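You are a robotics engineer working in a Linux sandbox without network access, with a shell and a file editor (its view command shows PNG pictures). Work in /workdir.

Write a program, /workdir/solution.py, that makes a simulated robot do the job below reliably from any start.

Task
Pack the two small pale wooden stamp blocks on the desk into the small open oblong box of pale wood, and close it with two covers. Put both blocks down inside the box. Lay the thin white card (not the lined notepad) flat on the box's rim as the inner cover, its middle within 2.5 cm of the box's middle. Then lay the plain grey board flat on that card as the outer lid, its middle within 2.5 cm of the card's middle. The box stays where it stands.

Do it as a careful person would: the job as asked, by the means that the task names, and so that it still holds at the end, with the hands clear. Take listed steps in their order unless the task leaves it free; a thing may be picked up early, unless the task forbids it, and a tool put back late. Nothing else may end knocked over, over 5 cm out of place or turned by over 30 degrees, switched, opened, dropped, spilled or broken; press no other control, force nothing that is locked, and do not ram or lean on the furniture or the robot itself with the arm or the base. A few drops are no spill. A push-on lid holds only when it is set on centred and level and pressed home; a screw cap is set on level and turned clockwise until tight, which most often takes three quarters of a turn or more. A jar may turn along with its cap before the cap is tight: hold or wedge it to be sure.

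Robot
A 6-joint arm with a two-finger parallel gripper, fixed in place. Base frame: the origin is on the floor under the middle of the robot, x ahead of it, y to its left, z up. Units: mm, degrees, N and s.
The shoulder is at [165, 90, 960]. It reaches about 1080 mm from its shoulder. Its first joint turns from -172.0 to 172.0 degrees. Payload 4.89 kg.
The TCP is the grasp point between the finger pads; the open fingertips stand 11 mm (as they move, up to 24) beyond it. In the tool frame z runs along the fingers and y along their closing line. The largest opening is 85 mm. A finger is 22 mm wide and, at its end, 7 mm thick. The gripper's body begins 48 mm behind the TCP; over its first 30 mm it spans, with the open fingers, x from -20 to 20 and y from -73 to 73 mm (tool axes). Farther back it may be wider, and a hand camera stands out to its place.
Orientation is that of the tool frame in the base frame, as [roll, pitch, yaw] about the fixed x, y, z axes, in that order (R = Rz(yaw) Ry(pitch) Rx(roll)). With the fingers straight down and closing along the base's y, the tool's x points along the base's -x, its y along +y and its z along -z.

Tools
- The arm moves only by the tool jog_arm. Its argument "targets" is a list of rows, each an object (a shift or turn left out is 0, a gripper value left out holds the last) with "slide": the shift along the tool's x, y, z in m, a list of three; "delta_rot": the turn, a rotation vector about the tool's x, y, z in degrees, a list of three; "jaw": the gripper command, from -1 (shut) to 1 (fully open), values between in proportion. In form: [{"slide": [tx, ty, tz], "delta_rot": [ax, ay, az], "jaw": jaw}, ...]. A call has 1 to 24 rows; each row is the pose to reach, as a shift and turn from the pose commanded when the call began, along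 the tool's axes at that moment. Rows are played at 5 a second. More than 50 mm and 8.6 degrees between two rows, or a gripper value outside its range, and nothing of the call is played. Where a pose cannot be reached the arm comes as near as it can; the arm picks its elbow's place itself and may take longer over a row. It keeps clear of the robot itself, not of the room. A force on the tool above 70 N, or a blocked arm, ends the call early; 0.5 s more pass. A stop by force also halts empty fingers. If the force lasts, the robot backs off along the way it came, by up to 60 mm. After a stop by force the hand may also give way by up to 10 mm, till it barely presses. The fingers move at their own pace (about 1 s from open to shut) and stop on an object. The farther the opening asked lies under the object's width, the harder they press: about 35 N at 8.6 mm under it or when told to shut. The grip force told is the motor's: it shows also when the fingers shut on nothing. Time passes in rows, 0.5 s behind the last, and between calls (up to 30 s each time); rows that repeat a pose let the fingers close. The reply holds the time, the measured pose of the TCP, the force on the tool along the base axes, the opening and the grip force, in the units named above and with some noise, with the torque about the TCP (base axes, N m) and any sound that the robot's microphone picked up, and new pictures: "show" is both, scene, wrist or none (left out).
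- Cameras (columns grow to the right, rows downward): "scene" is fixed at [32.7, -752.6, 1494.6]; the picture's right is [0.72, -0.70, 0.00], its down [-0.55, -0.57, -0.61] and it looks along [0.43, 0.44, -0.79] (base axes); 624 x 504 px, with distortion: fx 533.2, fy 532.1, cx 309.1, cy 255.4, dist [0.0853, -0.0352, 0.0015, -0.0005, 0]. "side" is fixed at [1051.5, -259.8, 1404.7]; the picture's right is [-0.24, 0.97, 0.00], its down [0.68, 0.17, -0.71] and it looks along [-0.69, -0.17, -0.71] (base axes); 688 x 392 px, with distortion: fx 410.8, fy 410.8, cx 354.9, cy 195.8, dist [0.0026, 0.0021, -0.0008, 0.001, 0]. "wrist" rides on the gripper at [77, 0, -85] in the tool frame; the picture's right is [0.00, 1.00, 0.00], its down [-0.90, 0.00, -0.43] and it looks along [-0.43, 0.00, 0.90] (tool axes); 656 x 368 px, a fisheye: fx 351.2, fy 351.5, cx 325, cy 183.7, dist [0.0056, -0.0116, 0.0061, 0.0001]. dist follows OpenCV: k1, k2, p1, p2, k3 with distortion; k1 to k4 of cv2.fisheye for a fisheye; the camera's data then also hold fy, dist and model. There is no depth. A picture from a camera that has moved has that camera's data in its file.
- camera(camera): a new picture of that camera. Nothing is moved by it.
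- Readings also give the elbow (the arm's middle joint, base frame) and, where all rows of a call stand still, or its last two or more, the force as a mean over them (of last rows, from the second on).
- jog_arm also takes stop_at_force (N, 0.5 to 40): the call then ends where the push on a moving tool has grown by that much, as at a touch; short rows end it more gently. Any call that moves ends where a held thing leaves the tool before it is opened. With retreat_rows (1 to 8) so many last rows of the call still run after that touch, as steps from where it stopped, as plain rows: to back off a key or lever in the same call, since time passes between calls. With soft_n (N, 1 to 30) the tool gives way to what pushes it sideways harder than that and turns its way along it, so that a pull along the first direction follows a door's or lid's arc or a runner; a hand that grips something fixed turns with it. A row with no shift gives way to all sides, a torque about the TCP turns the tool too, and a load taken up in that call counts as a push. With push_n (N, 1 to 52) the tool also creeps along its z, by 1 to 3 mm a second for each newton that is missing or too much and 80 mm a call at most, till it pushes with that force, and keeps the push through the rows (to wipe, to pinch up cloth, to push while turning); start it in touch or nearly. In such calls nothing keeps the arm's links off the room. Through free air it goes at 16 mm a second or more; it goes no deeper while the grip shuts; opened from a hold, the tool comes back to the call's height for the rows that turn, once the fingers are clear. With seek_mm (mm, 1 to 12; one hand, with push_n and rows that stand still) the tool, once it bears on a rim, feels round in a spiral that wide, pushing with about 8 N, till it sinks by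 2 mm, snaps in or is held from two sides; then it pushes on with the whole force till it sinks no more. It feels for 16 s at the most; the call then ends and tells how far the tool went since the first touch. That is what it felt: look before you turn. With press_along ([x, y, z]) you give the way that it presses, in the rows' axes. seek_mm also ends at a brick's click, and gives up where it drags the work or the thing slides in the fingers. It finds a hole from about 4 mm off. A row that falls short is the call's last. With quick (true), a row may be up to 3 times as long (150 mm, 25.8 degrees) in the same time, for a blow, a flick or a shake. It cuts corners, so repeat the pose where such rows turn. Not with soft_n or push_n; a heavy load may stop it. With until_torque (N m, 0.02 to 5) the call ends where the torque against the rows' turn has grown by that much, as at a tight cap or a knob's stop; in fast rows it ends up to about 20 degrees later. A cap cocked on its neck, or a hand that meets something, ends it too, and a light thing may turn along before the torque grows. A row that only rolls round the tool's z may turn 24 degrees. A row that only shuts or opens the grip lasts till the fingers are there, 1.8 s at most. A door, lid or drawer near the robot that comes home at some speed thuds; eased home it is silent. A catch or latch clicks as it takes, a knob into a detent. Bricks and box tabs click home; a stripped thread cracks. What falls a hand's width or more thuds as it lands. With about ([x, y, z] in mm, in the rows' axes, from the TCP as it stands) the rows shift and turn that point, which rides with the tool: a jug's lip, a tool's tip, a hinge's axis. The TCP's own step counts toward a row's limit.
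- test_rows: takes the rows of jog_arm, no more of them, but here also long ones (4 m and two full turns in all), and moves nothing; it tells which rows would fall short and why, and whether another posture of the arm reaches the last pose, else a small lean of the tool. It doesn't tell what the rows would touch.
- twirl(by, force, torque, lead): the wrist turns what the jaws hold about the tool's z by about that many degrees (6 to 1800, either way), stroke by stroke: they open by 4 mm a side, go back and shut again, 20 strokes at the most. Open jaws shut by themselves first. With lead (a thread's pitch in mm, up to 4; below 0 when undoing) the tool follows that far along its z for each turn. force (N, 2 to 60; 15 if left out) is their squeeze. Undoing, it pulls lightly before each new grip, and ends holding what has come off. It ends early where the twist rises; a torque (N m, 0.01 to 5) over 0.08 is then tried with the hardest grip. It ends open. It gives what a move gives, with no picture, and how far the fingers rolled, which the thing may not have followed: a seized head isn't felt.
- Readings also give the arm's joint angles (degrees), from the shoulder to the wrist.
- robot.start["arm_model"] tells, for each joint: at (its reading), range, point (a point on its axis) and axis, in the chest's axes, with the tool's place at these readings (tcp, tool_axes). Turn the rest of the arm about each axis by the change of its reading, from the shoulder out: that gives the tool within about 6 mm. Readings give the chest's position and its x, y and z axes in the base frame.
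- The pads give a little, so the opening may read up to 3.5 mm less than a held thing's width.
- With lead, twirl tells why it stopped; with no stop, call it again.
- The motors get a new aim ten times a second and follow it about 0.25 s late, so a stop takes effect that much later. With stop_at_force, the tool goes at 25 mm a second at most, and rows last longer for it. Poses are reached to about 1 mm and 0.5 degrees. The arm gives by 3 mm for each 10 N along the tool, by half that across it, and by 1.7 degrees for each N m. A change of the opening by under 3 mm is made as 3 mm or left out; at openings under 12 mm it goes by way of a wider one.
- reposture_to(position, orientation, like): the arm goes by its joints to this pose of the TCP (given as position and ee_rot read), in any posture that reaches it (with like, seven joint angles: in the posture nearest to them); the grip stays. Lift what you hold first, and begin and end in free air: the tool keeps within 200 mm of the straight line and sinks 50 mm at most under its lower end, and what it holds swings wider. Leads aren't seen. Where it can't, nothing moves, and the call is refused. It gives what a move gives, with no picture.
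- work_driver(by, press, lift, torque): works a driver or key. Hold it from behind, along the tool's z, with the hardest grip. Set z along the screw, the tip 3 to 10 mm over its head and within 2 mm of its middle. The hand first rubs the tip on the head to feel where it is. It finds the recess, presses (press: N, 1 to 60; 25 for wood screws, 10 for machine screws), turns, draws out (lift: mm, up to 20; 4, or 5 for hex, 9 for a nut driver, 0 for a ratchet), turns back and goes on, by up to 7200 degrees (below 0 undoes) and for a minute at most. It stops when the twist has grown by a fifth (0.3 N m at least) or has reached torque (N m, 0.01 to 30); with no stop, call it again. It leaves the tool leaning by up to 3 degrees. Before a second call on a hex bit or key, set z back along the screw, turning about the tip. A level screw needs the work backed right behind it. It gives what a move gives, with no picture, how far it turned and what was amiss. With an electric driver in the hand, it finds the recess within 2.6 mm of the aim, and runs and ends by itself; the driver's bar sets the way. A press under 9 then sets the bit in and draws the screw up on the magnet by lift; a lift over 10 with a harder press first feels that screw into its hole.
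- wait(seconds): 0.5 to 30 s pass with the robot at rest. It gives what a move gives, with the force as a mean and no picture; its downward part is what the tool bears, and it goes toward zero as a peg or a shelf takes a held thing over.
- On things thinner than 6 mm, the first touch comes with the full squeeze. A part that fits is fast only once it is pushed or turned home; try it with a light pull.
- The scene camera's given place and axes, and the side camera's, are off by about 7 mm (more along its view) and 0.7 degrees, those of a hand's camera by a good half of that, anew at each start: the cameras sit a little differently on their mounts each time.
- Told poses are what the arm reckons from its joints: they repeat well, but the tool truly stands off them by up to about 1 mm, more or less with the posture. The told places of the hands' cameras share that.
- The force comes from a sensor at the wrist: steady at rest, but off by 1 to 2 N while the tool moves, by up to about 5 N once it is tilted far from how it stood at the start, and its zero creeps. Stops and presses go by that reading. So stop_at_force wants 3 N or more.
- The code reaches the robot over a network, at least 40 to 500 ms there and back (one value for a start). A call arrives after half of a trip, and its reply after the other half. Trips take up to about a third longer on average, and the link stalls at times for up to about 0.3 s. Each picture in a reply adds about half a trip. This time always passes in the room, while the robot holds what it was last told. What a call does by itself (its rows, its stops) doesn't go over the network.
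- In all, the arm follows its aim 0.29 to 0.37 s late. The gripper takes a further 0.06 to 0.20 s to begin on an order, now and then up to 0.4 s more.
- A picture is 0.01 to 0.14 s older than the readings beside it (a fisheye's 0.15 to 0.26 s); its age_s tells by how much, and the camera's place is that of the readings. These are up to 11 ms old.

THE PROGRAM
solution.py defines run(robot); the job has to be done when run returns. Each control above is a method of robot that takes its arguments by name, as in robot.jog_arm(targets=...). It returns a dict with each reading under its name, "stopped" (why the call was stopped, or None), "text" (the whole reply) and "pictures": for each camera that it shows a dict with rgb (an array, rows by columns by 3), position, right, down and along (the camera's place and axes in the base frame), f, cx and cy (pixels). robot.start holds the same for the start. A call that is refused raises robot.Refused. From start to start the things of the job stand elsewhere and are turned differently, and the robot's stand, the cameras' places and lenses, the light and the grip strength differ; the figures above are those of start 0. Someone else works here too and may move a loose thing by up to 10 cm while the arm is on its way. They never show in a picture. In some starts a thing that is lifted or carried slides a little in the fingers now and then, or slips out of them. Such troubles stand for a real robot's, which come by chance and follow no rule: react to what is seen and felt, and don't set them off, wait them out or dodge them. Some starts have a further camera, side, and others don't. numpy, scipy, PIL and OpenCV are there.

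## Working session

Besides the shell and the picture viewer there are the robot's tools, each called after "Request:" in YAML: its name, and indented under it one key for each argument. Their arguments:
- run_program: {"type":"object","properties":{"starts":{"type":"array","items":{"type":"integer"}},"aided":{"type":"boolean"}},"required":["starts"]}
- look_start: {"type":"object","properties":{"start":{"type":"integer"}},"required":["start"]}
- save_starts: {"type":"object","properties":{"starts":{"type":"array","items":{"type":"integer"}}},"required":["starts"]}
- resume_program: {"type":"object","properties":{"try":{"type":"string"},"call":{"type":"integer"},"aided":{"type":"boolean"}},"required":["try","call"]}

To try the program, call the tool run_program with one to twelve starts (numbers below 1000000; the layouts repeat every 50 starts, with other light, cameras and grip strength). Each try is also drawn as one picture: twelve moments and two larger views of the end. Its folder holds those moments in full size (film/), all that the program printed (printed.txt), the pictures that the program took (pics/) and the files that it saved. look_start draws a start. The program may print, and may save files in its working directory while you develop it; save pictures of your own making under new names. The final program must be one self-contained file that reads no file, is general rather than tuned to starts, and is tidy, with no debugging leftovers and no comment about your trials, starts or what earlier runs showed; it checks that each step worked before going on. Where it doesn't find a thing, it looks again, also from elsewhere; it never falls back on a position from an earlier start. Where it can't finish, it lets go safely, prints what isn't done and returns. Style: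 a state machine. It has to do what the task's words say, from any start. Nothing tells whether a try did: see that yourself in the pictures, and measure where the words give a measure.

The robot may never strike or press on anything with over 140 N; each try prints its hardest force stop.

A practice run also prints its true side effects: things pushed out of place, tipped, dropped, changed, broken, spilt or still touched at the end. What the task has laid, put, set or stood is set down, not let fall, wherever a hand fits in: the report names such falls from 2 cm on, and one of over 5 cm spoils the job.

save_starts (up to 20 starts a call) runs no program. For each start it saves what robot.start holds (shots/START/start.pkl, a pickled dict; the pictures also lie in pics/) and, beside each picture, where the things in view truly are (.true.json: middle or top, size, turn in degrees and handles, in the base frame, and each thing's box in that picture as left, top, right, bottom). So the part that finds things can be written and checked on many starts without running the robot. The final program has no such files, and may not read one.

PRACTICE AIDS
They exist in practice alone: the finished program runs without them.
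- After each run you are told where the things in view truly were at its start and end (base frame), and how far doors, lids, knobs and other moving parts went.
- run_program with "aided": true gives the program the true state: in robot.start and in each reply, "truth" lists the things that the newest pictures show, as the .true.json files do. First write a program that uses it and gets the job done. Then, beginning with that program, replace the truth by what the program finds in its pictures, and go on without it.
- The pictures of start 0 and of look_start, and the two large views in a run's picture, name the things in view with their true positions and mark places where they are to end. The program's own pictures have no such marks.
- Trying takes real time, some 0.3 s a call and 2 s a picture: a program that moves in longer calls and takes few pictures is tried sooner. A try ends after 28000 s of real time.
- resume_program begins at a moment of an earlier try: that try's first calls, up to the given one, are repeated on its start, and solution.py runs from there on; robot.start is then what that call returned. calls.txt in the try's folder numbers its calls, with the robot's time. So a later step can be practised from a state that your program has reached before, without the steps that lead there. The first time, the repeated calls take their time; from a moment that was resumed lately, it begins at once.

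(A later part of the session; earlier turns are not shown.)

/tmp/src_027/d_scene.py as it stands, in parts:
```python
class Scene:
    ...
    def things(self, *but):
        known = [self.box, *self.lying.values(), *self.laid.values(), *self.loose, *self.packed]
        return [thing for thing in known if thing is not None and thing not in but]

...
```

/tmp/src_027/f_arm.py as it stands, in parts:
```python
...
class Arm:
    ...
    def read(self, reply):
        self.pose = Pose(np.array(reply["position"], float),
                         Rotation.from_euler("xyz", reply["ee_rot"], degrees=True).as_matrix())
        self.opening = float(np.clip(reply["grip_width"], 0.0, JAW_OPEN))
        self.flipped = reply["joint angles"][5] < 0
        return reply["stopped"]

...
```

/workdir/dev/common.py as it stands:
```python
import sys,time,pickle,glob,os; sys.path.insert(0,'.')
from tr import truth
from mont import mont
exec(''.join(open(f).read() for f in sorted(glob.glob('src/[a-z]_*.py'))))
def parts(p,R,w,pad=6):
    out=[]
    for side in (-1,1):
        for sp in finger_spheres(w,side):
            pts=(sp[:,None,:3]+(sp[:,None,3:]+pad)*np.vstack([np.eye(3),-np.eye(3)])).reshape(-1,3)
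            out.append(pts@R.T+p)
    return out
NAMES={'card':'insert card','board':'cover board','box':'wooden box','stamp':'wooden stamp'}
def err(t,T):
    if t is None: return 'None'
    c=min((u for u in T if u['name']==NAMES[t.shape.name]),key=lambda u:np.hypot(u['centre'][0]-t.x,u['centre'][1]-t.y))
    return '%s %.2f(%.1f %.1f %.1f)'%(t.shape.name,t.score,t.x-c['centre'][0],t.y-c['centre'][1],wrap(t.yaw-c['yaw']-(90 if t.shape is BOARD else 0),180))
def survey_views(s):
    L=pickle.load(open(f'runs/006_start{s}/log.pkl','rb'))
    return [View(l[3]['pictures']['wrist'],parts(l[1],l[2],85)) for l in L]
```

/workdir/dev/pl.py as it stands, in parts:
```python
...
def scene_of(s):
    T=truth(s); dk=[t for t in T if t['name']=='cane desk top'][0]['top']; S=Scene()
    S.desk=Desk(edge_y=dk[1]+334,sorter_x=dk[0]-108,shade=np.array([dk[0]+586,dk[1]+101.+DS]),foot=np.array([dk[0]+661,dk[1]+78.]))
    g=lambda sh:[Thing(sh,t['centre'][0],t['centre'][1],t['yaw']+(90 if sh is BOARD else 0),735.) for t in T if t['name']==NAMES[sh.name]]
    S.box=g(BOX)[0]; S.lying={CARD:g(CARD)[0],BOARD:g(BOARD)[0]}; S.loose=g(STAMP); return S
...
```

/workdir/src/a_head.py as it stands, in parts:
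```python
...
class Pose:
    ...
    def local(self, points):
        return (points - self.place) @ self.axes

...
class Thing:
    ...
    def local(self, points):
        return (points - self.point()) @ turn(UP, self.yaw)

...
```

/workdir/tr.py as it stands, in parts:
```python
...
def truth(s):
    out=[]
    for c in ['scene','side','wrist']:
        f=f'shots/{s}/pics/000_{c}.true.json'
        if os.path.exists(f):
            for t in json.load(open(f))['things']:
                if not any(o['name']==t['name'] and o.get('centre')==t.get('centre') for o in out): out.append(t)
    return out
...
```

```bash
cd /workdir && cat src/f_arm.py src/g_job.py
```

```text
# ---------------------------------------------------------------- moving

ROWS = 23       # poses in one call; the last one is repeated to let the arm settle


class Arm:
    """Moves the TCP through poses that are given in the base frame."""

    def __init__(self, robot):
        self.robot = robot
        self.read(robot.start)

    def read(self, reply):
        self.pose = Pose(np.array(reply["position"], float),
                         Rotation.from_euler("xyz", reply["ee_rot"], degrees=True).as_matrix())
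        self.opening = float(np.clip(reply["grip_width"], 0.0, JAW_OPEN))
        self.flipped = reply["joint angles"][5] < 0
        return reply["stopped"]

    def play(self, poses, opening=None, **options):
        """Go through the poses and tell why the arm stopped early, if it did."""
        jaw = {} if opening is None else {"jaw": float(2 * opening / JAW_OPEN - 1)}
        for first in range(0, len(poses), ROWS):
            part = poses[first:first + ROWS]
            ways = [self.pose.way_to(pose) for pose in part + part[-1:]]
            rows = [{"slide": (shift / 1000).tolist(), "delta_rot": spin.tolist(), **jaw} for shift, spin in ways]
            stopped = self.read(self.robot.jog_arm(targets=rows, **options))
            if stopped:
                return stopped
            shift, spin = self.pose.way_to(part[-1])
            if np.linalg.norm(shift) > 10 or np.linalg.norm(spin) > 4:
                raise Trouble("the arm fell short of a pose")
        return None

    def follow(self, poses, opening=None, **options):
        stopped = self.play(poses, opening, **options)
        if stopped:
            raise Trouble(f"the arm was stopped: {stopped}")

    def move(self, goal, step=20.0, opening=None):
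        self.follow(self.pose.line_to(goal, step), opening)

    def feel(self, goal, step, force=4.0):
        """Go straight on until the hand touches something; tell how far short of the goal it is."""
        self.play(self.pose.line_to(goal, step), stop_at_force=force)
        return float(np.linalg.norm(goal.place - self.pose.place))

    def slide(self, shift, force):
        """Go level while pressing down."""
        way = [self.pose] * 3 + self.pose.line_to(self.pose.shifted(shift), 6.0)
        for first in range(0, len(way), ROWS):
            level = [pose.shifted((self.pose.place[2] - pose.place[2]) * UP) for pose in way[first:first + ROWS]]
            self.follow(level, push_n=force, press_along=(-UP @ self.pose.axes).tolist())

    def grip(self, opening):
        self.play([self.pose], opening)

    def holds(self, width):
        """Shut the jaws, and tell whether they stop on something that wide."""
        self.grip(0.0)
        return max(width - 4.0, 0.4 * width) <= self.opening + 0.01 <= width + 2.5

    def reposture(self, goal, flipped):
        joints = np.insert(posture(goal, flipped)[0], 2, 0.0)
        orientation = Rotation.from_matrix(goal.axes).as_euler("xyz", degrees=True).tolist()
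        self.read(self.robot.reposture_to(position=goal.place.tolist(), orientation=orientation, like=joints.tolist()))
        if self.flipped != flipped:
            raise Trouble("the wrist did not turn over")

    def view(self, load=None):
        picture = self.robot.camera(camera="wrist")["pictures"]["wrist"]
        return View(picture, hand_outlines(self.pose, self.opening) + ([] if load is None else [self.pose.world(load)]))


# ---------------------------------------------------------------- the job

# High above everything on the desk: (x, y, z, heading of the camera, lean).
OVERVIEW = ((380, -550, 1130, 90, -8), (300, -400, 1165, 90, 0), (560, -440, 1110, 40, -10), (480, -630, 1120, 180, 0))
LOOK_DISTANCE = {"stamp": 200.0, "box": 240.0, "card": 290.0, "board": 310.0}
STEPS = ("first stamp in the box", "second stamp in the box", "card on the box", "board on the card")
WELL_CENTRED = 17.0
MOST_SHOVES = 4
MOST_VISITS = 10    # to one state, unless the job gets on meanwhile


class State(Enum):
    MAP_DESK = auto()
    SURVEY = auto()
    CHECK_BOX = auto()
    MAKE_ROOM = auto()
    TAKE_STAMP = auto()
    PUT_STAMP = auto()
    SLIDE_COVER = auto()
    TAKE_COVER = auto()
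    LAY_COVER = auto()
    CHECK_COVER = auto()
    RETAKE_COVER = auto()
    RECOVER = auto()
    DONE = auto()


class Job:
    """The state machine: each state is the method of its name and returns the next state."""

    def __init__(self, robot):
        self.arm, self.scene = Arm(robot), Scene()
        self.visits = Counter()
        self.steps_done = self.most_done = 0
        self.mapped = False
        self.hold = None        # what the hand carries
        self.retreat = None     # the pose in free air from which the present piece of work began
        self.errand = None      # how the carried stamp was taken, and where it goes
        self.failed = []        # holds on stamps that came to nothing
        self.doubted = []       # things that did not show from close by

    def run(self):
        state = State.MAP_DESK
        while state is not State.DONE and self.visits[state] < MOST_VISITS:
            self.visits[state] += 1
            try:
                state = getattr(self, state.name.lower())()
            except Exception as setback:    # a failed step, a refused call or a picture that makes no sense
                print(f"{state.name}: {setback}")
                state = State.RECOVER
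        try:
            self.let_go()
            self.park()
        except Exception as setback:
            print(f"The hand could not be parked: {setback}")
        print("Done." if state is State.DONE else f"Not done: {', '.join(STEPS[self.steps_done:])}.")

    def note_progress(self, steps_done):
        self.steps_done = steps_done
        if steps_done > self.most_done:
            self.most_done = steps_done
            self.visits.clear()

    # -- getting about and looking

    def travel(self, goal, opening=None):
        """Go to a pose by a free way, and end with that opening; empty jaws change it only where they have room."""
        arm, scene, hold = self.arm, self.scene, self.hold
        self.retreat = None
        for width in [arm.opening] if hold else [opening, min(opening, TAKE_OPENING), arm.opening]:
            room = Room([scene.desk, *scene.things()], width, hold and hold.load(), arm.flipped)
            has_room = width == arm.opening or room.clearance(arm.pose, leeway=MOST_LEEWAY) > MARGIN
            way = has_room and room.route(arm.pose, goal, scene.desk.inward, 25.0 if hold else 42.0)
            if way:
                break
        else:
            raise Trouble("there is no free way for the arm")
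        if width < arm.opening - 5:
            arm.grip(width)
        arm.follow(way, None if hold else width)
        self.retreat = goal
        if not hold and width != opening:
            arm.grip(opening)

    def turn_wrist(self, flipped):
        """Change between the posture that points down and the one that holds things level."""
        if self.arm.flipped != flipped:
            hub = self.scene.desk.point(520, -130, 265)
            poses = {False: Pose(hub, hand_down(90)), True: Pose(hub, hand_level(-65))}
            self.travel(poses[not flipped], TAKE_OPENING)
            self.retreat = None
            self.arm.reposture(poses[flipped], flipped)

    def park(self):
        if self.scene.desk.known:
            self.turn_wrist(False)
            self.travel(Pose(self.scene.desk.point(450, -100, 280), hand_down(90)), JAW_OPEN)

    def overview(self, attempt):
        """Pictures from high above; each further attempt takes them from other places."""
        arm, views, aside = self.arm, {}, 45.0 * min(attempt, 1) * heading(135 * attempt)
        poses = [Pose(aside + stop[:3], hand_down(*stop[3:])) for stop in OVERVIEW]
        if self.scene.desk.known:
            self.turn_wrist(False)
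            self.travel(poses[1], JAW_OPEN)
        else:
            steeply_up = (poses[1].place - arm.pose.place) * [0.1, 0.1, 1.0]
            arm.move(arm.pose.shifted(steeply_up), 40.0, JAW_OPEN)
            arm.move(Pose(poses[1].place, arm.pose.axes), 42.0)
        self.retreat = None
        for index in (1, 2, 0, 3):
            arm.follow(Room([], JAW_OPEN).swing(arm.pose, poses[index], 42.0))
            views[index] = arm.view()
        return [views[index] for index in sorted(views)]

    def look_at(self, thing, attempt=0, distance=None):
        poses = viewpoints(self.scene, thing, distance or LOOK_DISTANCE[thing.shape.name], self.arm.flipped)
        if not poses:
            raise Trouble(f"there is no place from which to see the {thing.shape.name}")
        self.travel(poses[3 * attempt % len(poses)], looking_opening(self.arm.flipped))
        return self.scene.prepare([self.arm.view()])

    def locate(self, thing, first_attempt=0):
        """Where a thing is now; if one look does not show it, others from elsewhere follow.

        A stamp that is tipped, or shows far from the picture's middle, takes a second view.
        """
        scene = self.scene
        for attempt in range(first_attempt, first_attempt + 3):
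            views = self.look_at(thing, attempt)
            found = scene.recognise(views, thing)
            if found in scene.loose and (found.shape is not STAMP or found.gap_to(thing) > 25):
                thing, found = found, scene.recognise(views + self.look_at(found, attempt + 1), found)
            if found:
                return found
        if thing in scene.loose:
            scene.phantoms.append(thing)
        raise Trouble(f"the {thing.shape.name} is not where it was")

    def still_there(self, thing):
        """Whether a last look from close by has a thing in its place, or a full look has already settled that doubt."""
        view = self.arm.view(self.hold and self.hold.load())
        if self.scene.confirm(view, thing) or any(old.gap_to(thing) < 5 for old in self.doubted):
            return True
        self.doubted.append(thing)
        return False

    def feel_height(self, spot):
        arm, touch = self.arm, fingertips_at(spot, hand_down(90), 0.0)
        self.travel(touch.shifted(APPROACH * UP), 0.0)
        if arm.feel(touch.shifted(10 * UP), 5.0) < 3.0 and arm.feel(touch.shifted(-25 * UP), 1.5) < 1.5:
            raise Trouble("the fingers found no desk")
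        height = arm.pose.place[2] - fingertip(0.0)
        arm.move(self.retreat)
        return height

    def back_off(self):
        retreat, self.retreat = self.retreat, None
        if retreat:
            self.arm.feel(retreat, 5.0, 15.0)

    def let_go(self):
        """Put back what the hand still holds, and get clear."""
        arm, hold = self.arm, self.hold
        if hold and arm.holds(hold.width):
            self.back_off()
            self.travel(hold.pose.shifted(APPROACH * UP) if arm.flipped else hold.pose.back(APPROACH))
            arm.feel(hold.pose, 4.0)
            arm.grip(hold.width + 12.0)
            if arm.flipped:
                self.retreat = arm.pose.back(BITE + 20)
        self.hold = None
        self.back_off()

    # -- the states

    def map_desk(self):
        """Learn the desk, feel its height, and calibrate the camera from near by."""
        views = self.overview(self.visits[State.MAP_DESK] - 1)
        scene = self.scene = Scene()
        scene.read_desk(views)
        scene.read_things(views)
        heights = []
        for x in (450.0, 300.0, 600.0):
            heights.append(self.feel_height(free_spots(scene, np.array([x, scene.desk.edge_y]))[0]))
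            if min(heights) < DESK_HEIGHT + 2.0:    # anything higher may be a thing that lies there now
                break
        scene.set_height(min(heights))
        self.mapped = True
        for thing in (scene.box, *scene.loose):
            views += self.look_at(thing)
        scene.recalibrate(views)
        return State.CHECK_BOX

    def survey(self):
        """Look over the whole desk again, and each time from one more new side."""
        scene, visits = self.scene, self.visits[State.SURVEY]
        views = scene.prepare(self.overview(visits - 1)) + self.look_at(scene.box, visits, 330.0)
        scene.read_things(views)
        return State.CHECK_COVER if scene.laid else State.CHECK_BOX

    def check_box(self):
        scene = self.scene
        expected = len(scene.packed)
        for attempt in range(3):
            views = self.look_at(scene.box, attempt)
            if scene.recognise(views, scene.box) and len(scene.read_packed(views)) >= expected:
                break
        else:
            raise Trouble("the box does not hold what it should")
        self.note_progress(len(scene.packed))
        if len(scene.packed) == 2:
            return State.SLIDE_COVER
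        crowded = scene.packed and abs(np.subtract(*free_stretch(scene))) < SLOT
        return State.MAKE_ROOM if crowded and self.visits[State.MAKE_ROOM] < MOST_SHOVES else State.TAKE_STAMP

    def make_room(self):
        arm = self.arm
        way, end = plan_shove(self.scene)
        self.travel(way[0], 0.0)
        if any(arm.feel(corner, 4.0, 5.0) > 3.0 for corner in way[1:]):
            raise Trouble("the fingers met something on their way into the box")
        arm.feel(end, 2.5)
        arm.follow(arm.pose.through(way[::-1], 10.0))
        return State.CHECK_BOX

    def take_stamp(self):
        arm, scene = self.arm, self.scene
        if not scene.loose:
            raise Trouble("a stamp is missing")
        stamp = self.locate(scene.loose[0], len(self.failed))
        self.errand = plan_stamp(scene, stamp, arm.pose, self.failed)
        pinch = self.errand[0]
        hold, opening = pinch.hold(stamp), pinch.opening(stamp)
        self.travel(hold.pose.back(APPROACH), opening)
        if not self.still_there(stamp):
            return State.TAKE_STAMP
        self.failed.append(hold)
        arm.move(hold.pose.back(APPROACH - 15))
        if arm.feel(hold.pose, 4.0) > 5.0:
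            raise Trouble("the fingers met something beside the stamp")
        if not arm.holds(hold.width):
            arm.grip(opening)
            raise Trouble("the fingers did not close on the stamp")
        self.failed.pop()
        self.hold = replace(hold, pose=arm.pose)
        scene.loose.remove(stamp)
        arm.follow(arm.pose.through(plan_lift(scene, hold), 10.0))
        return State.PUT_STAMP

    def put_stamp(self):
        """Lower the stamp till it stands; it may hang lower in the fingers than it was taken."""
        arm, scene, (_, goal, way) = self.arm, self.scene, self.errand
        inside = goal.foot > scene.desk.z + 1
        spare = goal.foot - scene.desk.z - BOX_FLOOR * inside
        self.travel(way[0])
        if inside and not self.still_there(scene.box):
            raise Trouble("the box does not show in its place")
        if (any(arm.feel(corner, 2.5, 5.0) > 3.0 for corner in way[1:-1])
                or arm.feel(way[-1].shifted(-2 * UP), 2.5, 3.0) + spare > 19.0):
            raise Trouble("the stamp met something on its way down")
        arm.grip(self.hold.width + RELEASE)
        self.hold = None
        (scene.packed if inside else scene.loose).insert(0, goal)
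        arm.follow(arm.pose.through(way[-2::-1], 7.0))
        return State.CHECK_BOX if inside else State.TAKE_STAMP

    def next_cover(self):
        shape = BOARD if CARD in self.scene.laid else CARD
        if shape not in self.scene.lying:
            raise Trouble(f"the {shape.name} is missing")
        return self.scene.lying[shape]

    def slide_cover(self):
        """Slide the next cover under two fingertips until it overhangs the desk's edge."""
        arm, scene = self.arm, self.scene
        self.turn_wrist(False)
        cover = self.locate(self.next_cover())
        if plan_take(scene, cover, scene.things(cover), 1.5):
            return State.TAKE_COVER
        hold, shift = plan_slide(scene, cover)
        self.travel(hold.pose.shifted(APPROACH * UP), hold.width)
        arm.move(hold.pose.shifted(12 * UP))
        if not 2.0 < arm.feel(hold.pose.shifted(-6 * UP), 1.5) < 10.0:
            raise Trouble(f"the fingertips did not come down on the {cover.shape.name}")
        if self.still_there(cover):
            arm.slide(shift, 6.0)
            scene.update(cover, cover.at(cover.point() + shift))
        arm.move(arm.pose.shifted(APPROACH * UP))
        return State.SLIDE_COVER

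    def clasp(self, hold, pose, opening):
        """Slip the fingers round a cover's overhang and shut them."""
        arm, name = self.arm, hold.thing.shape.name
        self.travel(pose.shifted(-(BITE + 20) * hold.pose.axes[:, 2]), opening)
        if arm.feel(pose, 4.0, 5.0) > 3.0:
            raise Trouble(f"the fingers met something at the {name}")
        if not arm.holds(hold.width):
            arm.grip(opening)
            raise Trouble(f"the fingers did not close on the {name}")
        self.hold, self.retreat = hold, None

    def take_cover(self):
        scene = self.scene
        self.turn_wrist(True)
        cover = self.locate(self.next_cover())
        hold = plan_take(scene, cover, scene.things(cover))
        if not hold:
            return State.SLIDE_COVER
        self.clasp(hold, hold.pose.shifted(0.8 * UP), TAKE_OPENING)
        del scene.lying[cover.shape]
        self.arm.move(hold.pose.shifted(85 * UP), 10.0)
        return State.LAY_COVER

    def lay_cover(self):
        arm, scene = self.arm, self.scene
        pose, opening, goal = plan_lay(scene, self.hold)
        self.travel(pose.shifted(30 * UP))
        if arm.feel(pose, 2.5, 5.0) > 4.0:
            raise Trouble(f"the {goal.shape.name} met something on its way down")
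        arm.grip(opening)
        self.hold, scene.laid[goal.shape] = None, goal
        self.retreat = arm.pose.shifted(-40 * heading(bearing(pose.axes[:, 2])))
        arm.move(self.retreat, 5.0)
        return State.CHECK_COVER

    def top_cover(self):
        return self.scene.laid.get(BOARD) or self.scene.laid[CARD]

    def check_cover(self):
        self.turn_wrist(False)
        cover = self.locate(self.top_cover())
        if cover.gap_to(self.scene.support(cover.shape)) > WELL_CENTRED:
            return State.RETAKE_COVER
        self.note_progress(2 + len(self.scene.laid))
        return State.DONE if cover.shape is BOARD else State.SLIDE_COVER

    def retake_cover(self):
        cover = self.top_cover()
        hold, pose, opening = plan_retake(self.scene, cover)
        self.turn_wrist(True)
        self.clasp(hold, pose, opening)
        del self.scene.laid[cover.shape]
        self.arm.move(pose.shifted(30 * UP), 10.0)
        return State.LAY_COVER

    def recover(self):
        self.let_go()
        return State.SURVEY if self.mapped else State.MAP_DESK


def run(robot):
    Job(robot).run()
```

```bash
cd /workdir && cat src/d_scene.py; cat dev/fk.py; cat /tmp/u4.py; cat /tmp/u5.py
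```

```text
class Scene:
    """What is known of the desk and of the things of the job."""

    def __init__(self):
        self.desk = Desk()
        self.mount = np.zeros(6)    # the hand camera's true seat
        self.box = None
        self.lying, self.laid = {}, {}      # the covers on the desk and on the box, by shape
        self.loose, self.packed = [], []    # the stamps on the desk and in the box
        self.phantoms = []          # where a stamp was sought from close by in vain

    def things(self, *but):
        known = [self.box, *self.lying.values(), *self.laid.values(), *self.loose, *self.packed]
        return [thing for thing in known if thing is not None and thing not in but]

    def support(self, shape):
        return self.laid[CARD] if shape is BOARD else self.box

    def prepare(self, views):
        for view in views:
            view.seat(self.mount)
            view.lay_flat(self.desk)
        return views

    def read_edge(self, views):
        edge = find_edge(views, self.desk.z)
        if edge is None:
            raise Trouble("the desk's front edge is not to be seen")
        self.desk.edge_y, self.desk.yaw = edge

    def read_desk(self, views):
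        """Find the camera's seat, the desk's edge and the tall things from the overview."""
        desk = self.desk
        self.read_edge(self.prepare(views)[:2])
        large = self.pick_out(self.prepare(views[:1]), [BOX, CARD, BOARD])
        self.mount, large = calibrate(views, desk, list(large.values()), self.mount)
        self.read_edge(self.prepare(views))
        shade = find_lamp_part(views, desk.area((250, 950), (100, 500), 8), SHADE_RADIUS, desk.z + SHADE_RIM)
        if shade is None:
            raise Trouble("the lamp is not to be seen")
        desk.shade = shade
        around = shade + grid(span(130, 8), span(130, 8))
        foot = find_lamp_part(self.prepare(views), around, FOOT_RADIUS, desk.z + FOOT_HEIGHT / 2)
        desk.foot = shade if foot is None else foot
        desk.sorter_x = find_sorter(views, desk, large)

    def pick_out(self, views, shapes, screens=()):
        """Large things anywhere on the desk, by shape; the best match is taken first."""
        spots, found = self.desk.area((-100, 950), (0, 330), 6), {}
        matches = [search(views, self.desk, shape, spots, self.desk.z, screens) for shape in shapes]
        for match in sorted(filter(None, matches), key=lambda thing: -thing.score):
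            if any(match.gap_to(other) < 70 for other in found.values()):
                match = search(views, self.desk, match.shape, spots, self.desk.z, [*screens, *found.values()])
            if match:
                found[match.shape] = match
        return found

    def seek_stamp(self, views, spots, screens):
        """The best match of a stamp on the desk or, failing a sure one, on a cover that lies there."""
        matches = [search_stamp(views, self.desk, spots, self.desk.z, screens)]
        if not matches[0] or matches[0].score < SURE_MATCH:
            for cover in self.lying.values():
                near = spots[cover.distance(np.insert(spots, 2, cover.top, 1)) < 20]
                rough = search_stamp(views, self.desk, near, cover.top, screens)
                matches.append(rough and search_stamp(views, self.desk, around(rough, 20.0), cover.top, screens))
        return best_of(matches)

    def read_stamps(self, views, screens):
        """The likeliest places of the stamps that are not in the box yet; the one farther from the lamp first."""
        desk, found = self.desk, []
        spots = np.vstack([desk.area((desk.sorter_x + 15, 950), (0, 380), 5),      # before the keyboard
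                           desk.area((desk.shade[0] - 270, 950), (380, 560), 5)])   # and beside it
        for _ in range(2 - len(self.packed)):
            matches = (self.seek_stamp(views, spots, [*screens, *found, *more]) for more in (self.phantoms, []))
            found += islice(filter(None, matches), 1)
            for stamp in found:
                spots = spots[np.linalg.norm(spots - stamp.xy, axis=1) > STAMP.width]
        return sorted(found, key=lambda stamp: (stamp.score < GOOD_MATCH, -np.linalg.norm(stamp.xy - desk.shade)))

    def seek_top_cover(self, views, spots):
        """The best match of the bare card on the box or of the board on the card."""
        matches, card = [search(views, self.desk, CARD, spots, self.box.top)], self.laid.get(CARD)
        if card:    # its ends stand out under the board, and in a bright light they look just like it
            ends = [replace(card.at(card.point(along)), shape=replace(CARD, length=24.0)) for along in (-62, 62)]
            matches += [search(views, self.desk, BOARD, spots, card.top, screens) for screens in ([], ends)]
        return best_of(matches)

    def read_things(self, views):
        """Find afresh what lies on the desk and on the box."""
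        laid = self.read_laid(views) if len(self.packed) == 2 else {}
        wanted = [shape for shape in (CARD, BOARD) if shape not in laid] + [BOX] * (not laid)
        found = self.pick_out(views, wanted, [self.box, *laid.values()] if laid else [])
        found = {shape: sharpen(views, self.desk, thing) for shape, thing in found.items()}
        if not laid:
            if BOX not in found or found[BOX].score < FAIR_MATCH:
                raise Trouble("the box is not to be seen")
            self.box = found.pop(BOX)
        self.lying, self.laid = found, laid
        self.loose = self.read_stamps(views, [self.box])

    def read_laid(self, views):
        """The covers that lie on the box; the board hides most of the card."""
        top = self.seek_top_cover(views, around(self.box, 70.0))
        if not top or top.score < GOOD_MATCH:
            return {}
        return {CARD: top} if top.shape is CARD else {CARD: self.laid[CARD], BOARD: top}

    def read_packed(self, views):
        """The stamps that show in the box."""
        self.packed = [stamp for stamp in find_packed(views[0], self.box) if stamp.score > 0.6]
        return self.packed

    def screens(self, thing):
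        """What may hide a thing, or be taken for it."""
        return [other for other in self.things(thing, *self.packed) if other.top > thing.top - 1 or other in self.loose]

    def confirm(self, view, thing):
        """Whether a close view, which shows only a part of a thing, has it still in its place."""
        poses = [thing.x, thing.y, thing.yaw] + grid(span(4, 2), span(4, 2), span(2, 1))
        sight = self.prepare([view])[0].free(self.screens(thing))
        return rate([view], [sight], self.desk, thing.shape, poses, thing.foot, 3.5, True).max() > GOOD_MATCH

    def recognise(self, views, thing):
        """Find a known thing again, near its last place, and note where it is now."""
        screens, spots = self.screens(thing), around(thing, 110.0)
        if thing in self.loose:
            match = self.seek_stamp(views, spots, screens)
        elif thing in self.laid.values():
            match = self.seek_top_cover(views, spots)
        else:
            match = search(views, self.desk, thing.shape, spots, thing.foot, screens, thing.yaw)
        if not match or match.score < FAIR_MATCH or match.shape.name != thing.shape.name:
            return None
        match = sharpen(views, self.desk, match, screens)
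        self.update(thing, match)
        return match

    def update(self, old, new):
        if self.box is old:
            self.box = new
        self.loose = [new if stamp is old else stamp for stamp in self.loose]
        for covers in (self.lying, self.laid):
            if covers.get(old.shape) is old:
                covers[old.shape] = new

    def set_height(self, z):
        for thing in self.things():
            self.update(thing, replace(thing, foot=thing.foot + z - self.desk.z))
        self.desk.z = z

    def recalibrate(self, views):
        things = self.things()
        self.mount, fitted = calibrate(self.prepare(views), self.desk, things, self.mount)
        for old, new in zip(things, fitted):
            self.update(old, new)
# fk.py seed[,seed] [rate]: one fake run, verbose
import sys
exec(open('/workdir/dev/fake.py').read().split('if __na'+'me__')[0])
_travel=Job.travel
def travel(self,goal,opening=None):
    try: _travel(self,goal,opening)
    except Trouble as e:
        if str(e)!='injected' and len(W.setdefault('tr',[]))<2:
            a=self.arm; R=Room([self.scene.desk,*self.scene.things()],a.opening if self.hold else min(opening,30),self.hold and self.hold.load(),a.flipped)
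            f=lambda p:'%s z%s x%s q%s c%.1f s%.1f'%(p.place.round(),p.axes[:,2].round(2),p.axes[:,0].round(2),posture(p,a.flipped) and posture(p,a.flipped)[0].round(),R.clearance(p,leeway=3),R.strain(*posture(p,a.flipped)).max() if posture(p,a.flipped) else 99)
            W['tr'].append('   %s\n     from %s\n     to %s'%(W['state'],f(a.pose),f(goal))); W['stuck']=(R,a.pose,goal)
        raise
Job.travel=travel
_ps=plan_stamp
def plan_stamp(S,t,*a):
    r=_ps(S,t,*a); W.setdefault('ps',[]).append('%s(%.0f,%.0f,y%.0f) q%d l%d sk%d->(%.0f,%.0f,%.0f)'%(t.shape.height,t.x,t.y,t.yaw,r[0].quarter,r[0].lean,r[0].skew,r[1].x,r[1].y,r[1].foot)); return r
if __name__=='__main__':
  for seed in eval('['+sys.argv[1]+']'):
    r=one(seed); S=W['job'].scene; d=S.desk
    print(seed,r[1],*r[2],r[5][0][-70:]); print('  ',*W['seq'][:26]); print('   shade',d.shade.round(),'edge %.0f sorter %.0f'%(d.edge_y,d.sorter_x),*['%s(%.0f,%.0f,y%.0f)'%(t.shape.name,t.x,t.y,t.yaw) for t in S.things()])
    print('  ',*W.get('ps',[])[:4]); print(*W.get('tr',[]),sep='\n')
exec(open('/workdir/dev/pl.py').read().split('if __na'+'me__')[0])
S=scene_of(44); d=S.desk; box=S.box
far,near=sorted(S.loose,key=lambda t:t.y)
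st=near.at(near.point(),95)
A,C=heading(box.yaw),heading(box.yaw+90)
_pd=Pit.distance
Pit.distance=lambda s,p: np.maximum(_pd(s,p),s.box.distance(p))
def ways(hold,pose,packed):
    R0=Room([d,Pit(box),*packed],39); R1=Room([d,Pit(box),*packed],39,hold.load())
    c=R0.clearance(pose)
    if c<2.5: return None
    out=[]
    for up,back in ((18,0),(12,0),(6,0)):
      free=pose.shifted(up*UP); c0=R0.clearance(pose,free)
      if c0<2: continue
      for rise,al,ac,lean,tilt in product((50,58),(0,-13,-26),(0,8,16),(0,12,24,36),(0,10)):
        piv=hold_mid(hold,pose)
        ab=pose.turned(piv,A,-lean).turned(piv,C,tilt).shifted(rise*UP+al*A+ac*C)
        if ab.world(hold.load())[:,2].min()-box.top<4 or R1.clearance(ab)<2: continue
        out.append((round(min(c0,R1.clearance(*free.line_to(ab,6))),1),up,rise,al,ac,lean,tilt))
    return round(c,1),sorted(out)[::-1][:1]
def hold_mid(hold,pose): return pose.world(hold.pose.local(hold.thing.point(height=11.5)))
f=lambda r:(float(r[0]),[tuple(float(x) for x in o) for o in r[1]])
for along,packed in ((33,[]),(20,[]),(6,[]),(-4,[]),(-21,[st.at(box.point(37,0,5),95)])):
  print('== along',along); rows=[]
  for lean,shift,h in product((25,30,35,39,43,46,49),(0,-.25,-.5),(3,6,10,14)):
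    hold=Pinch(0,lean,shift).hold(st)
    g=hold.thing.at(box.point(along,0,5+h),box.yaw+90)
    r=ways(hold,hold.pose_for(g),packed)
    if r: rows.append((r[1][0][0] if r[1] else -9,'  lean %d shift %.2f h %d'%(lean,shift,h),*f(r)))
  for r in sorted(rows,key=lambda r:-r[0])[:5]: print(*r[1:])
exec(open('/workdir/dev/pl.py').read().split('if __na'+'me__')[0])
S=scene_of(44); d=S.desk; box=S.box
A,C=heading(box.yaw),heading(box.yaw+90)
_pd=Pit.distance
Pit.distance=lambda s,p: np.maximum(_pd(s,p),s.box.distance(p))
for face in (10,15,20):
 for h in (6,9,12):
  rows=[]
  for lean,w,y0,tilt,skew,aim in product((0,14,20,25,30,35,39,43,46,49,52),(0,15,30),(-12,-8,-4,0,4),(0,6,12,18,24),(0,-12,12),(90,)):
    ax=hand_down(box.yaw+aim+skew,lean)
    ax=turn(C,-tilt)@ax
    pads=finger_spheres(w,1)[0][:,:3]; pads=np.vstack([pads,pads*[1,-1,1]])@ax.T
    loc=pads@np.stack([A,C,UP],1); low=loc[:,2].min()
    touch=loc[loc[:,2]<low+23-h]
    k=touch[:,0].argmax(); front=touch[touch[:,0]>touch[k,0]-1]
    place=box.point(face-touch[k,0],y0-front[:,1].mean(),5+h-low)
    p=Pose(place,ax); a,b=Room([d],w).clearance(p),Room([Pit(box)],w).clearance(p)
    rows.append((round(min(a,b),1),round(a,1),round(b,1),lean,w,y0,tilt,skew))
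  print('face',face,'h',h,*[tuple(float(x) for x in r) for r in sorted(rows)[::-1][:2]])
  print('      skew0',*[tuple(float(x) for x in r) for r in sorted(r for r in rows if r[7]==0 and abs(r[5])<=4)[::-1][:2]])
```

```bash
cd /workdir && ls shots/44 shots/44/pics; cat dev/pl.py; cat dev/fake.py
```

```text
shots/44:
pics
start.pkl

shots/44/pics:
000_scene.json
000_scene.png
000_scene.true.json
000_side.json
000_side.png
000_side.true.json
000_wrist.json
000_wrist.png
000_wrist.true.json
exec(open('dev/common.py').read())
def scene_of(s):
    T=truth(s); dk=[t for t in T if t['name']=='cane desk top'][0]['top']; S=Scene()
    S.desk=Desk(edge_y=dk[1]+334,sorter_x=dk[0]-108,shade=np.array([dk[0]+586,dk[1]+101.+DS]),foot=np.array([dk[0]+661,dk[1]+78.]))
    g=lambda sh:[Thing(sh,t['centre'][0],t['centre'][1],t['yaw']+(90 if sh is BOARD else 0),735.) for t in T if t['name']==NAMES[sh.name]]
    S.box=g(BOX)[0]; S.lying={CARD:g(CARD)[0],BOARD:g(BOARD)[0]}; S.loose=g(STAMP); return S
DS=float(os.environ.get("DS",0))
def sim(S,out):
    S.loose.sort(key=lambda t:-np.linalg.norm(t.xy-S.desk.shade))
    for t in S.things():
        n=len(viewpoints(S,t,LOOK_DISTANCE[t.shape.name],False))
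        if n<3: out.append(f'FEWVIEWS {t.shape.name} {n}')
    for k in range(9):
        if not S.loose: break
        if S.packed and abs(np.subtract(*free_stretch(S.box,S.packed[0])))<SLOT:
            st=S.packed[0]; side=np.sign(S.box.local(st.point())[0]); S.packed=[st.at(S.box.point(5*side,0,5),st.yaw+4)]
            a,b=plan_shove(S); S.packed=[st.at(S.box.point(38*side,0,5),st.yaw+2)]; out.append('sh%d'%np.degrees(np.arccos(-a.axes[2,2]+-1e-9)))
        r=plan_stamp(S,S.loose[0],viewpoints(S,S.loose[0],200,False)[0],[])
        P,g,en=r; out+=['TUMBLE']*P.tumble; out+=['ENTRY']*bool(np.linalg.norm(en-g.point())>1); S.loose.pop(0)
        (S.packed if g.foot>736 else S.loose).insert(0,g); out.append('%s%d'%('in' if g.foot>736 else 'ASIDE',P.lean))
    if S.loose: raise Trouble('LOOP')
    if os.environ.get('ST'): return
    for sh in (CARD,BOARD):
        c=S.lying[sh]
        for k in range(8):
            if plan_take(S,c,S.things(c),1.5): break
            h,w=plan_slide(S,c); c=c.at(c.point()+w); S.lying[sh]=c
            out.append('sl%d/%d/%d'%(np.degrees(np.arccos(-h.pose.axes[2,2]-1e-9))+.1,h.width,bearing(h.pose.axes[:,0])))
        else: raise Trouble('NOTAKE')
        vp=viewpoints(S,c,300,True); h=plan_take(S,c,S.things(c)); out.append('sw%d'%wrap(bearing(h.pose.axes[:,2])+90))
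        hub=Pose(S.desk.point(520,-130,265),hand_level(-65)); R=Room([S.desk,*S.things()],30,None,True)
        if not vp or not R.route(hub,vp[0],S.desk.inward,42) or not R.route(vp[0],h.pose.back(35),S.desk.inward,42): out.append('NOROUTE %d'%len(vp))
        del S.lying[sh]; p,o,g=plan_lay(S,h)
        if not Room([S.desk,*S.things()],h.width,h.load(),True).route(h.pose.shifted(85*UP),p.shifted(30*UP),S.desk.inward,25): out.append('NOCARRY')
        out.append('lay%d/%d/%d'%(wrap(g.yaw-S.box.yaw,90),np.degrees(np.arcsin(-p.axes[2,2]))+.1,g.gap_to(S.support(sh))+.1)); S.laid[sh]=g
        if not Room([S.desk,*S.things()],30,None,True).route(p.shifted(-40*heading(bearing(p.axes[:,2]))),hub,S.desk.inward,42): out.append('NOBACK')
        try: S.laid[sh]=m=moved(g,[-20,0,0]); plan_retake(S,m)
        except Trouble: out.append('nort')
        S.laid[sh]=g
if __name__=='__main__':
  for s in eval(sys.argv[1]):
    t0=time.time(); o=[]
    try: sim(scene_of(s),o)
    except Trouble as e: o+=['FAIL',e]
    print(s,*o,'%.0fs'%(time.time()-t0),flush=True)
# fake.py 'range' [trouble rate]: the real state machine on a kinematic arm, perception = belief + noise
exec(open('/workdir/dev/pl.py').read().split('if __na'+'me__')[0])
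import io,contextlib,traceback
from multiprocessing import Pool
RATE=float(sys.argv[2]) if len(sys.argv)>2 else 0.0
W={}
def jitter(t,mm,deg): r=W['r']; return moved(t,[r.normal(0,mm),r.normal(0,mm),r.normal(0,deg)])
def fits(S,n,t):
    d=S.desk; P=n.lattice(9)
    if d.depth(P).min()<0 or P[:,0].min()<d.sorter_x+20 or P[:,0].max()>d.sorter_x+108+720: return False
    if np.linalg.norm(P[:,:2]-d.foot,axis=1).min()<80: return False
    return all(min(o.distance(P).min(),n.distance(o.lattice(9)).min())>10 for o in S.things(t))
def shove(S,t,lo,hi):
    r=W['r']
    for k in range(500):
        n=t.at(t.point()+r.uniform(lo,hi)*heading(r.uniform(0,360)),t.yaw+r.uniform(-5,5)*(t.shape is not BOX))
        if fits(S,n,t) and np.linalg.norm(n.xy-S.desk.shade)>{'stamp':60,'box':120}.get(n.shape.name,0): return n
    return t
class FakeArm(Arm):
    def __init__(s,robot): s.pose=Pose(np.array([438.5,-237.4,988.8]),hand_down(0)); s.opening=85.; s.flipped=False
    def land(s,p):
        r=W['r']; s.pose=Pose(p.place+r.normal(0,.5,3),p.axes@Rotation.from_rotvec(r.normal(0,.25,3),degrees=True).as_matrix())
    def play(s,poses,opening=None,**o):
        r=W['r']; job=W['job']; S=job.scene
        last=s.pose
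        for p in poses:
            sh,sp=last.way_to(p); last=p
            if np.linalg.norm(sh)>50 or np.linalg.norm(sp)>8.6: W['notes'].append('LONGROW %s %.0f %.1f'%(W['state'],np.linalg.norm(sh),np.linalg.norm(sp)))
            f=posture(p,s.flipped)
            if f is None: W['notes'].append('UNREACH '+W['state']); raise Trouble('fell short')
            st=Room([],min(s.opening,opening if opening is not None else 99),flipped=s.flipped).strain(*f).max()
            if job.mapped:
                ws=[s.opening]+([opening] if opening is not None and not job.hold and opening>0 else [])
                ws=ws if p is poses[0] or len(poses)<3 or opening is None or opening<s.opening else ws[-1:]
                lamp=replace(W['S'].desk,edge_y=-9999.)
                c=min(Room([lamp],w,job.hold and job.hold.load(),s.flipped).clearance(p,leeway=99) for w in ws)
                if c<-5: W['notes'].append('LAMP %s %.0f'%(W['state'],c))
            if st>1.5: W['notes'].append('STRAIN %s %.0f'%(W['state'],st))
        if opening is not None and not (job.hold and opening==0): s.opening=opening
        if len(poses)>2 and job.mapped and W['left']>0 and W['state'] not in('recover','') and r.random()<RATE:
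            W['left']-=1; s.land(poses[r.integers(len(poses))]); h=job.hold; tag='stop'
            if h and h.thing.shape.name=='stamp' and r.random()<.6:
                n=replace(h.thing,x=s.pose.place[0],y=s.pose.place[1],foot=735.,yaw=r.uniform(0,360),shape=[STAMP,STAMP,STAMP_ON_SIDE,STAMP_ON_END,STAMP_ON_BACK][r.integers(5)])
                m=shove(S,n,0,60); m=m if m is not n else shove(S,n,0,200); W['back'].append(m); W['empty']=True; tag='drop'
            elif h: W['back'].append(h.thing)
            W['notes'].append('%s@%s'%(tag,W['state'])); raise Trouble('injected')
        s.land(poses[-1])
    def feel(s,goal,step,force=4.0):
        if W['state']=='map_desk' and goal.place[2]-fingertip(0)<735: s.land(goal.shifted(25*UP)); return 25.
        if W['state']=='slide_cover': s.play(s.pose.line_to(goal.shifted(5*UP),step)); return 5.
        s.play(s.pose.line_to(goal,step)); return 0.5
    def holds(s,w):
        if W.pop('empty',False): s.opening=0.; return False
        s.opening=w; return True
    def reposture(s,goal,f): s.land(goal); s.flipped=f
    def view(s,load=None): return None
class FakeScene(Scene):
    def prepare(s,v): return v
    def read_desk(s,v):
        r=W['r']; T=W['S']; d=T.desk; s.box,s.lying,s.loose=T.box,T.lying,T.loose
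        s.desk=Desk(edge_y=d.edge_y+r.normal(0,1.5),yaw=r.normal(0,.15),sorter_x=d.sorter_x+r.normal(0,3),shade=d.shade+r.normal(0,2.5,2),foot=d.foot+r.normal(0,3,2))
    def read_things(s,v):
        for t in W['back']:
            if t.shape.name=='stamp': s.loose.append(t)
            elif t.foot<750: s.lying[t.shape]=t
            else: s.laid[t.shape]=t
        W['back']=[]; s.loose.sort(key=lambda t:-np.linalg.norm(t.xy-s.desk.shade))
    def recalibrate(s,v): pass
    def confirm(s,v,t): return True
    def read_packed(s,v):
        if W.pop('shoved',False):
            st=s.packed[0]; side=-np.sign(free_stretch(s)[1]); s.packed=[st.at(s.box.point(37*side,0,5),s.box.yaw+90)]
        s.packed=[replace(jitter(t,.7,0),foot=s.box.foot+5) for t in s.packed]; s.packed=[replace(t,yaw=s.box.yaw+90+W['r'].choice([0,0,5,-5])) for t in s.packed]; return s.packed
    def recognise(s,v,t):
        n=jitter(t,2.,.7) if t.shape in(CARD,BOARD) else jitter(t,.4,.2); s.update(t,n); return n
_Scene=Scene; Scene=FakeScene; Arm=FakeArm
def _state(name):
    old=getattr(Job,name)
    def new(self):
        W['state']=name; W['seq'].append(''.join(w[0] for w in name.split('_')).upper())
        try: res=old(self)
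        except Exception as e:
            if str(e)!='injected':
                W['notes'].append('!%s:%s'%(name,str(e)[-34:]) if isinstance(e,Trouble) else 'BUG '+traceback.format_exc()[-400:])
                if self.hold and not W['back']: W['back'].append(self.hold.thing)
            raise
        finally: W['state']=''
        if name=='make_room': W['shoved']=True
        return res
    setattr(Job,name,new)
for _s in State:
    if hasattr(Job,_s.name.lower()): _state(_s.name.lower())
def one(seed):
    t0=time.time(); W.clear(); W.update(r=np.random.default_rng(seed),notes=[],seq=[],back=[],left=3,state='')
    S=scene_of(seed%50)
    if seed>=50 and seed<10000:
        for t in S.things(): S.update(t,shove(S,t,0,25 if t.shape is BOX else 60))
    W['S']=S; job=W['job']=Job(None); buf=io.StringIO()
    with contextlib.redirect_stdout(buf): job.run()
    L=buf.getvalue().strip().split('\n'); ok=L[-1]=='Done.' and not any('parked' in l for l in L)
    notes=['%s x%d'%kv if kv[1]>1 else kv[0] for kv in Counter(W['notes']).items()]
    return seed,ok,notes,len(W['seq']),time.time()-t0,L[-2:]
if __name__=='__main__':
    n=good=0
    with Pool(2) as P:
        for seed,ok,notes,k,t,L in P.imap(one,eval(sys.argv[1])):
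            n+=1; good+=ok
            if not ok or any(x[0].isupper() or x[0]=='!' for x in notes): print(seed,'ok' if ok else 'FAIL',*notes,'| states',k,'%.0fs'%t,'' if ok else L[-1],flush=True)
    print(good,'of',n)
```

Request:
look_start:
  start: 44

```text
t: 0.0
position: [396.3, -378.0, 995.1]
ee_rot: [-180.0, -0.1, 179.9]
ft_force: [0.0, 0.0, 0.0]
ft_torque: [0.0, 0.0, 0.0]
grip_width: 85.3
gripper_force: 0.0
joint angles: [-63.7, 3.4, 0.0, 108.7, 111.9, 90.1, -63.5]
elbow: [76.9, -18.9, 1384.0]
chest position: [0.1, 0.1, 960.1]
chest axes: [[1.0, 0.0, 0.0], [0.0, 1.0, 0.0], [0.0, 0.0, 1.0]]
pictures: runs/029_start44/pics/000_scene.png, runs/029_start44/pics/000_wrist.png, runs/029_start44/pics/000_side.png
```

View /workdir/runs/029_start44/pics/000_scene.png

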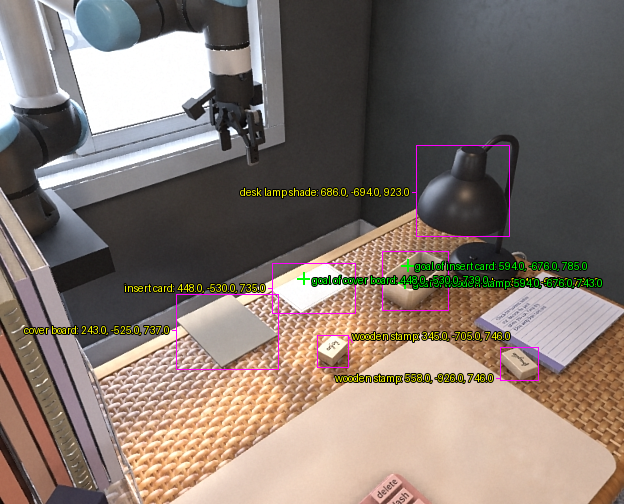

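View /workdir/runs/029_start44/pics/000_side.png

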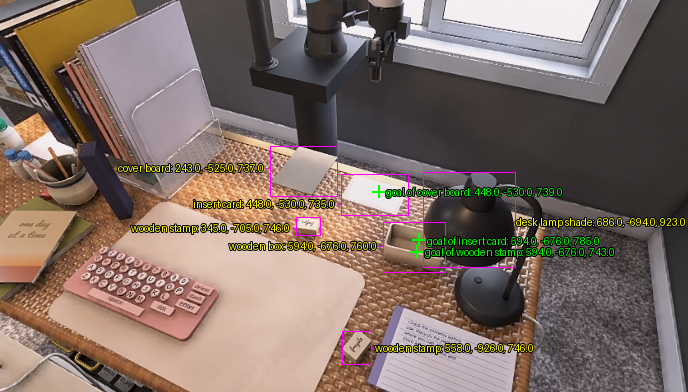

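```bash
cd /workdir && export OMP_NUM_THREADS=1 && python3 - <<'E'
exec(open('/workdir/dev/pl.py').read().split('if __na'+'me__')[0])
rows=[]
for s in range(50):
    S=scene_of(s); b=S.box; l=b.local(np.array([*S.desk.shade,735]))
    rows.append((round(float(np.linalg.norm(b.xy-S.desk.shade))),s,l[:2].round(),round(b.yaw)))
for r in sorted(rows,key=lambda r:r[0])[:14]: print(r)
S=scene_of(44); print(S.desk); print(*S.things(),sep='\n')
for t in truth(44): print(t['name'],t.get('centre') or t.get('top'),t['size'])
E
python3 /tmp/u4.py
```

```text
(94, 44, array([ 90., -26.]), 5)
(116, 2, array([  -5., -116.]), 5)
(118, 41, array([  -6., -118.]), 5)
(119, 7, array([   9., -118.]), 5)
(120, 8, array([ -44., -112.]), 5)
(122, 4, array([ -46., -113.]), 5)
(125, 25, array([ -33., -121.]), 5)
(125, 42, array([  11., -124.]), 5)
(126, 21, array([110., -61.]), 5)
(127, 22, array([123., -34.]), 5)
(128, 11, array([ -52., -117.]), 5)
(128, 17, array([   3., -128.]), 5)
(129, 48, array([ -64., -112.]), 5)
(132, 23, array([ -53., -121.]), 5)
Desk(z=735.0, edge_y=-461.0, yaw=0.0, sorter_x=-8.0, shade=array([ 686., -694.]), foot=array([ 761., -717.]))
Thing(shape=Shape(name='box', length=130.0, width=70.0, height=50.0, rubber=None), x=594.0, y=-676.0, yaw=5.0, foot=735.0, score=1.0)
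Thing(shape=Shape(name='card', length=148.0, width=105.0, height=1.0, rubber=None), x=448.0, y=-530.0, yaw=0.0, foot=735.0, score=1.0)
Thing(shape=Shape(name='board', length=160.0, width=120.0, height=4.0, rubber=None), x=243.0, y=-525.0, yaw=90.0, foot=735.0, score=1.0)
Thing(shape=Shape(name='stamp', length=48.0, width=34.0, height=23.0, rubber=(0, 0, -1)), x=558.0, y=-926.0, yaw=74.0, foot=735.0, score=1.0)
Thing(shape=Shape(name='stamp', length=48.0, width=34.0, height=23.0, rubber=(0, 0, -1)), x=345.0, y=-705.0, yaw=12.0, foot=735.0, score=1.0)
wooden stamp [558.0, -926.0, 746.0] [48.0, 34.0, 23.0]
wooden box [594.0, -676.0, 760.0] [130.0, 70.0, 50.0]
wooden stamp [345.0, -705.0, 746.0] [48.0, 34.0, 23.0]
insert card [448.0, -530.0, 735.0] [148.0, 105.0, 1.0]
cane desk top [100.0, -795.0, 735.0] [1440.0, 600.0]
cover board [243.0, -525.0, 737.0] [120.0, 160.0, 4.0]
== along 33
== along 20
== along 6
== along -4
  lean 43 shift 0.00 h 14 4.4 [(4.4, 18.0, 58.0, 0.0, 8.0, 24.0, 10.0)]
  lean 46 shift -0.25 h 14 4.2 [(4.2, 18.0, 58.0, 0.0, 8.0, 24.0, 10.0)]
  lean 49 shift -0.50 h 14 3.8 [(3.8, 18.0, 58.0, 0.0, 8.0, 24.0, 10.0)]
  lean 46 shift 0.00 h 14 3.3 [(3.3, 18.0, 58.0, 0.0, 8.0, 24.0, 10.0)]
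  lean 49 shift -0.50 h 10 2.9 [(2.9, 18.0, 58.0, 0.0, 8.0, 24.0, 10.0)]
== along -21
  lean 35 shift 0.00 h 14 6.0 [(6.0, 12.0, 50.0, 0.0, 8.0, 36.0, 0.0)]
  lean 35 shift -0.25 h 14 6.0 [(6.0, 12.0, 50.0, 0.0, 8.0, 36.0, 10.0)]
  lean 39 shift 0.00 h 14 6.0 [(6.0, 12.0, 58.0, 0.0, 8.0, 36.0, 0.0)]
  lean 39 shift -0.25 h 14 6.0 [(6.0, 12.0, 58.0, 0.0, 8.0, 36.0, 10.0)]
  lean 35 shift -0.25 h 10 6.0 [(5.9, 12.0, 58.0, 0.0, 8.0, 36.0, 0.0)]Traceback (most recent call last):
  File "<stdin>", line 8, in <module>
KeyError: 'size'
```

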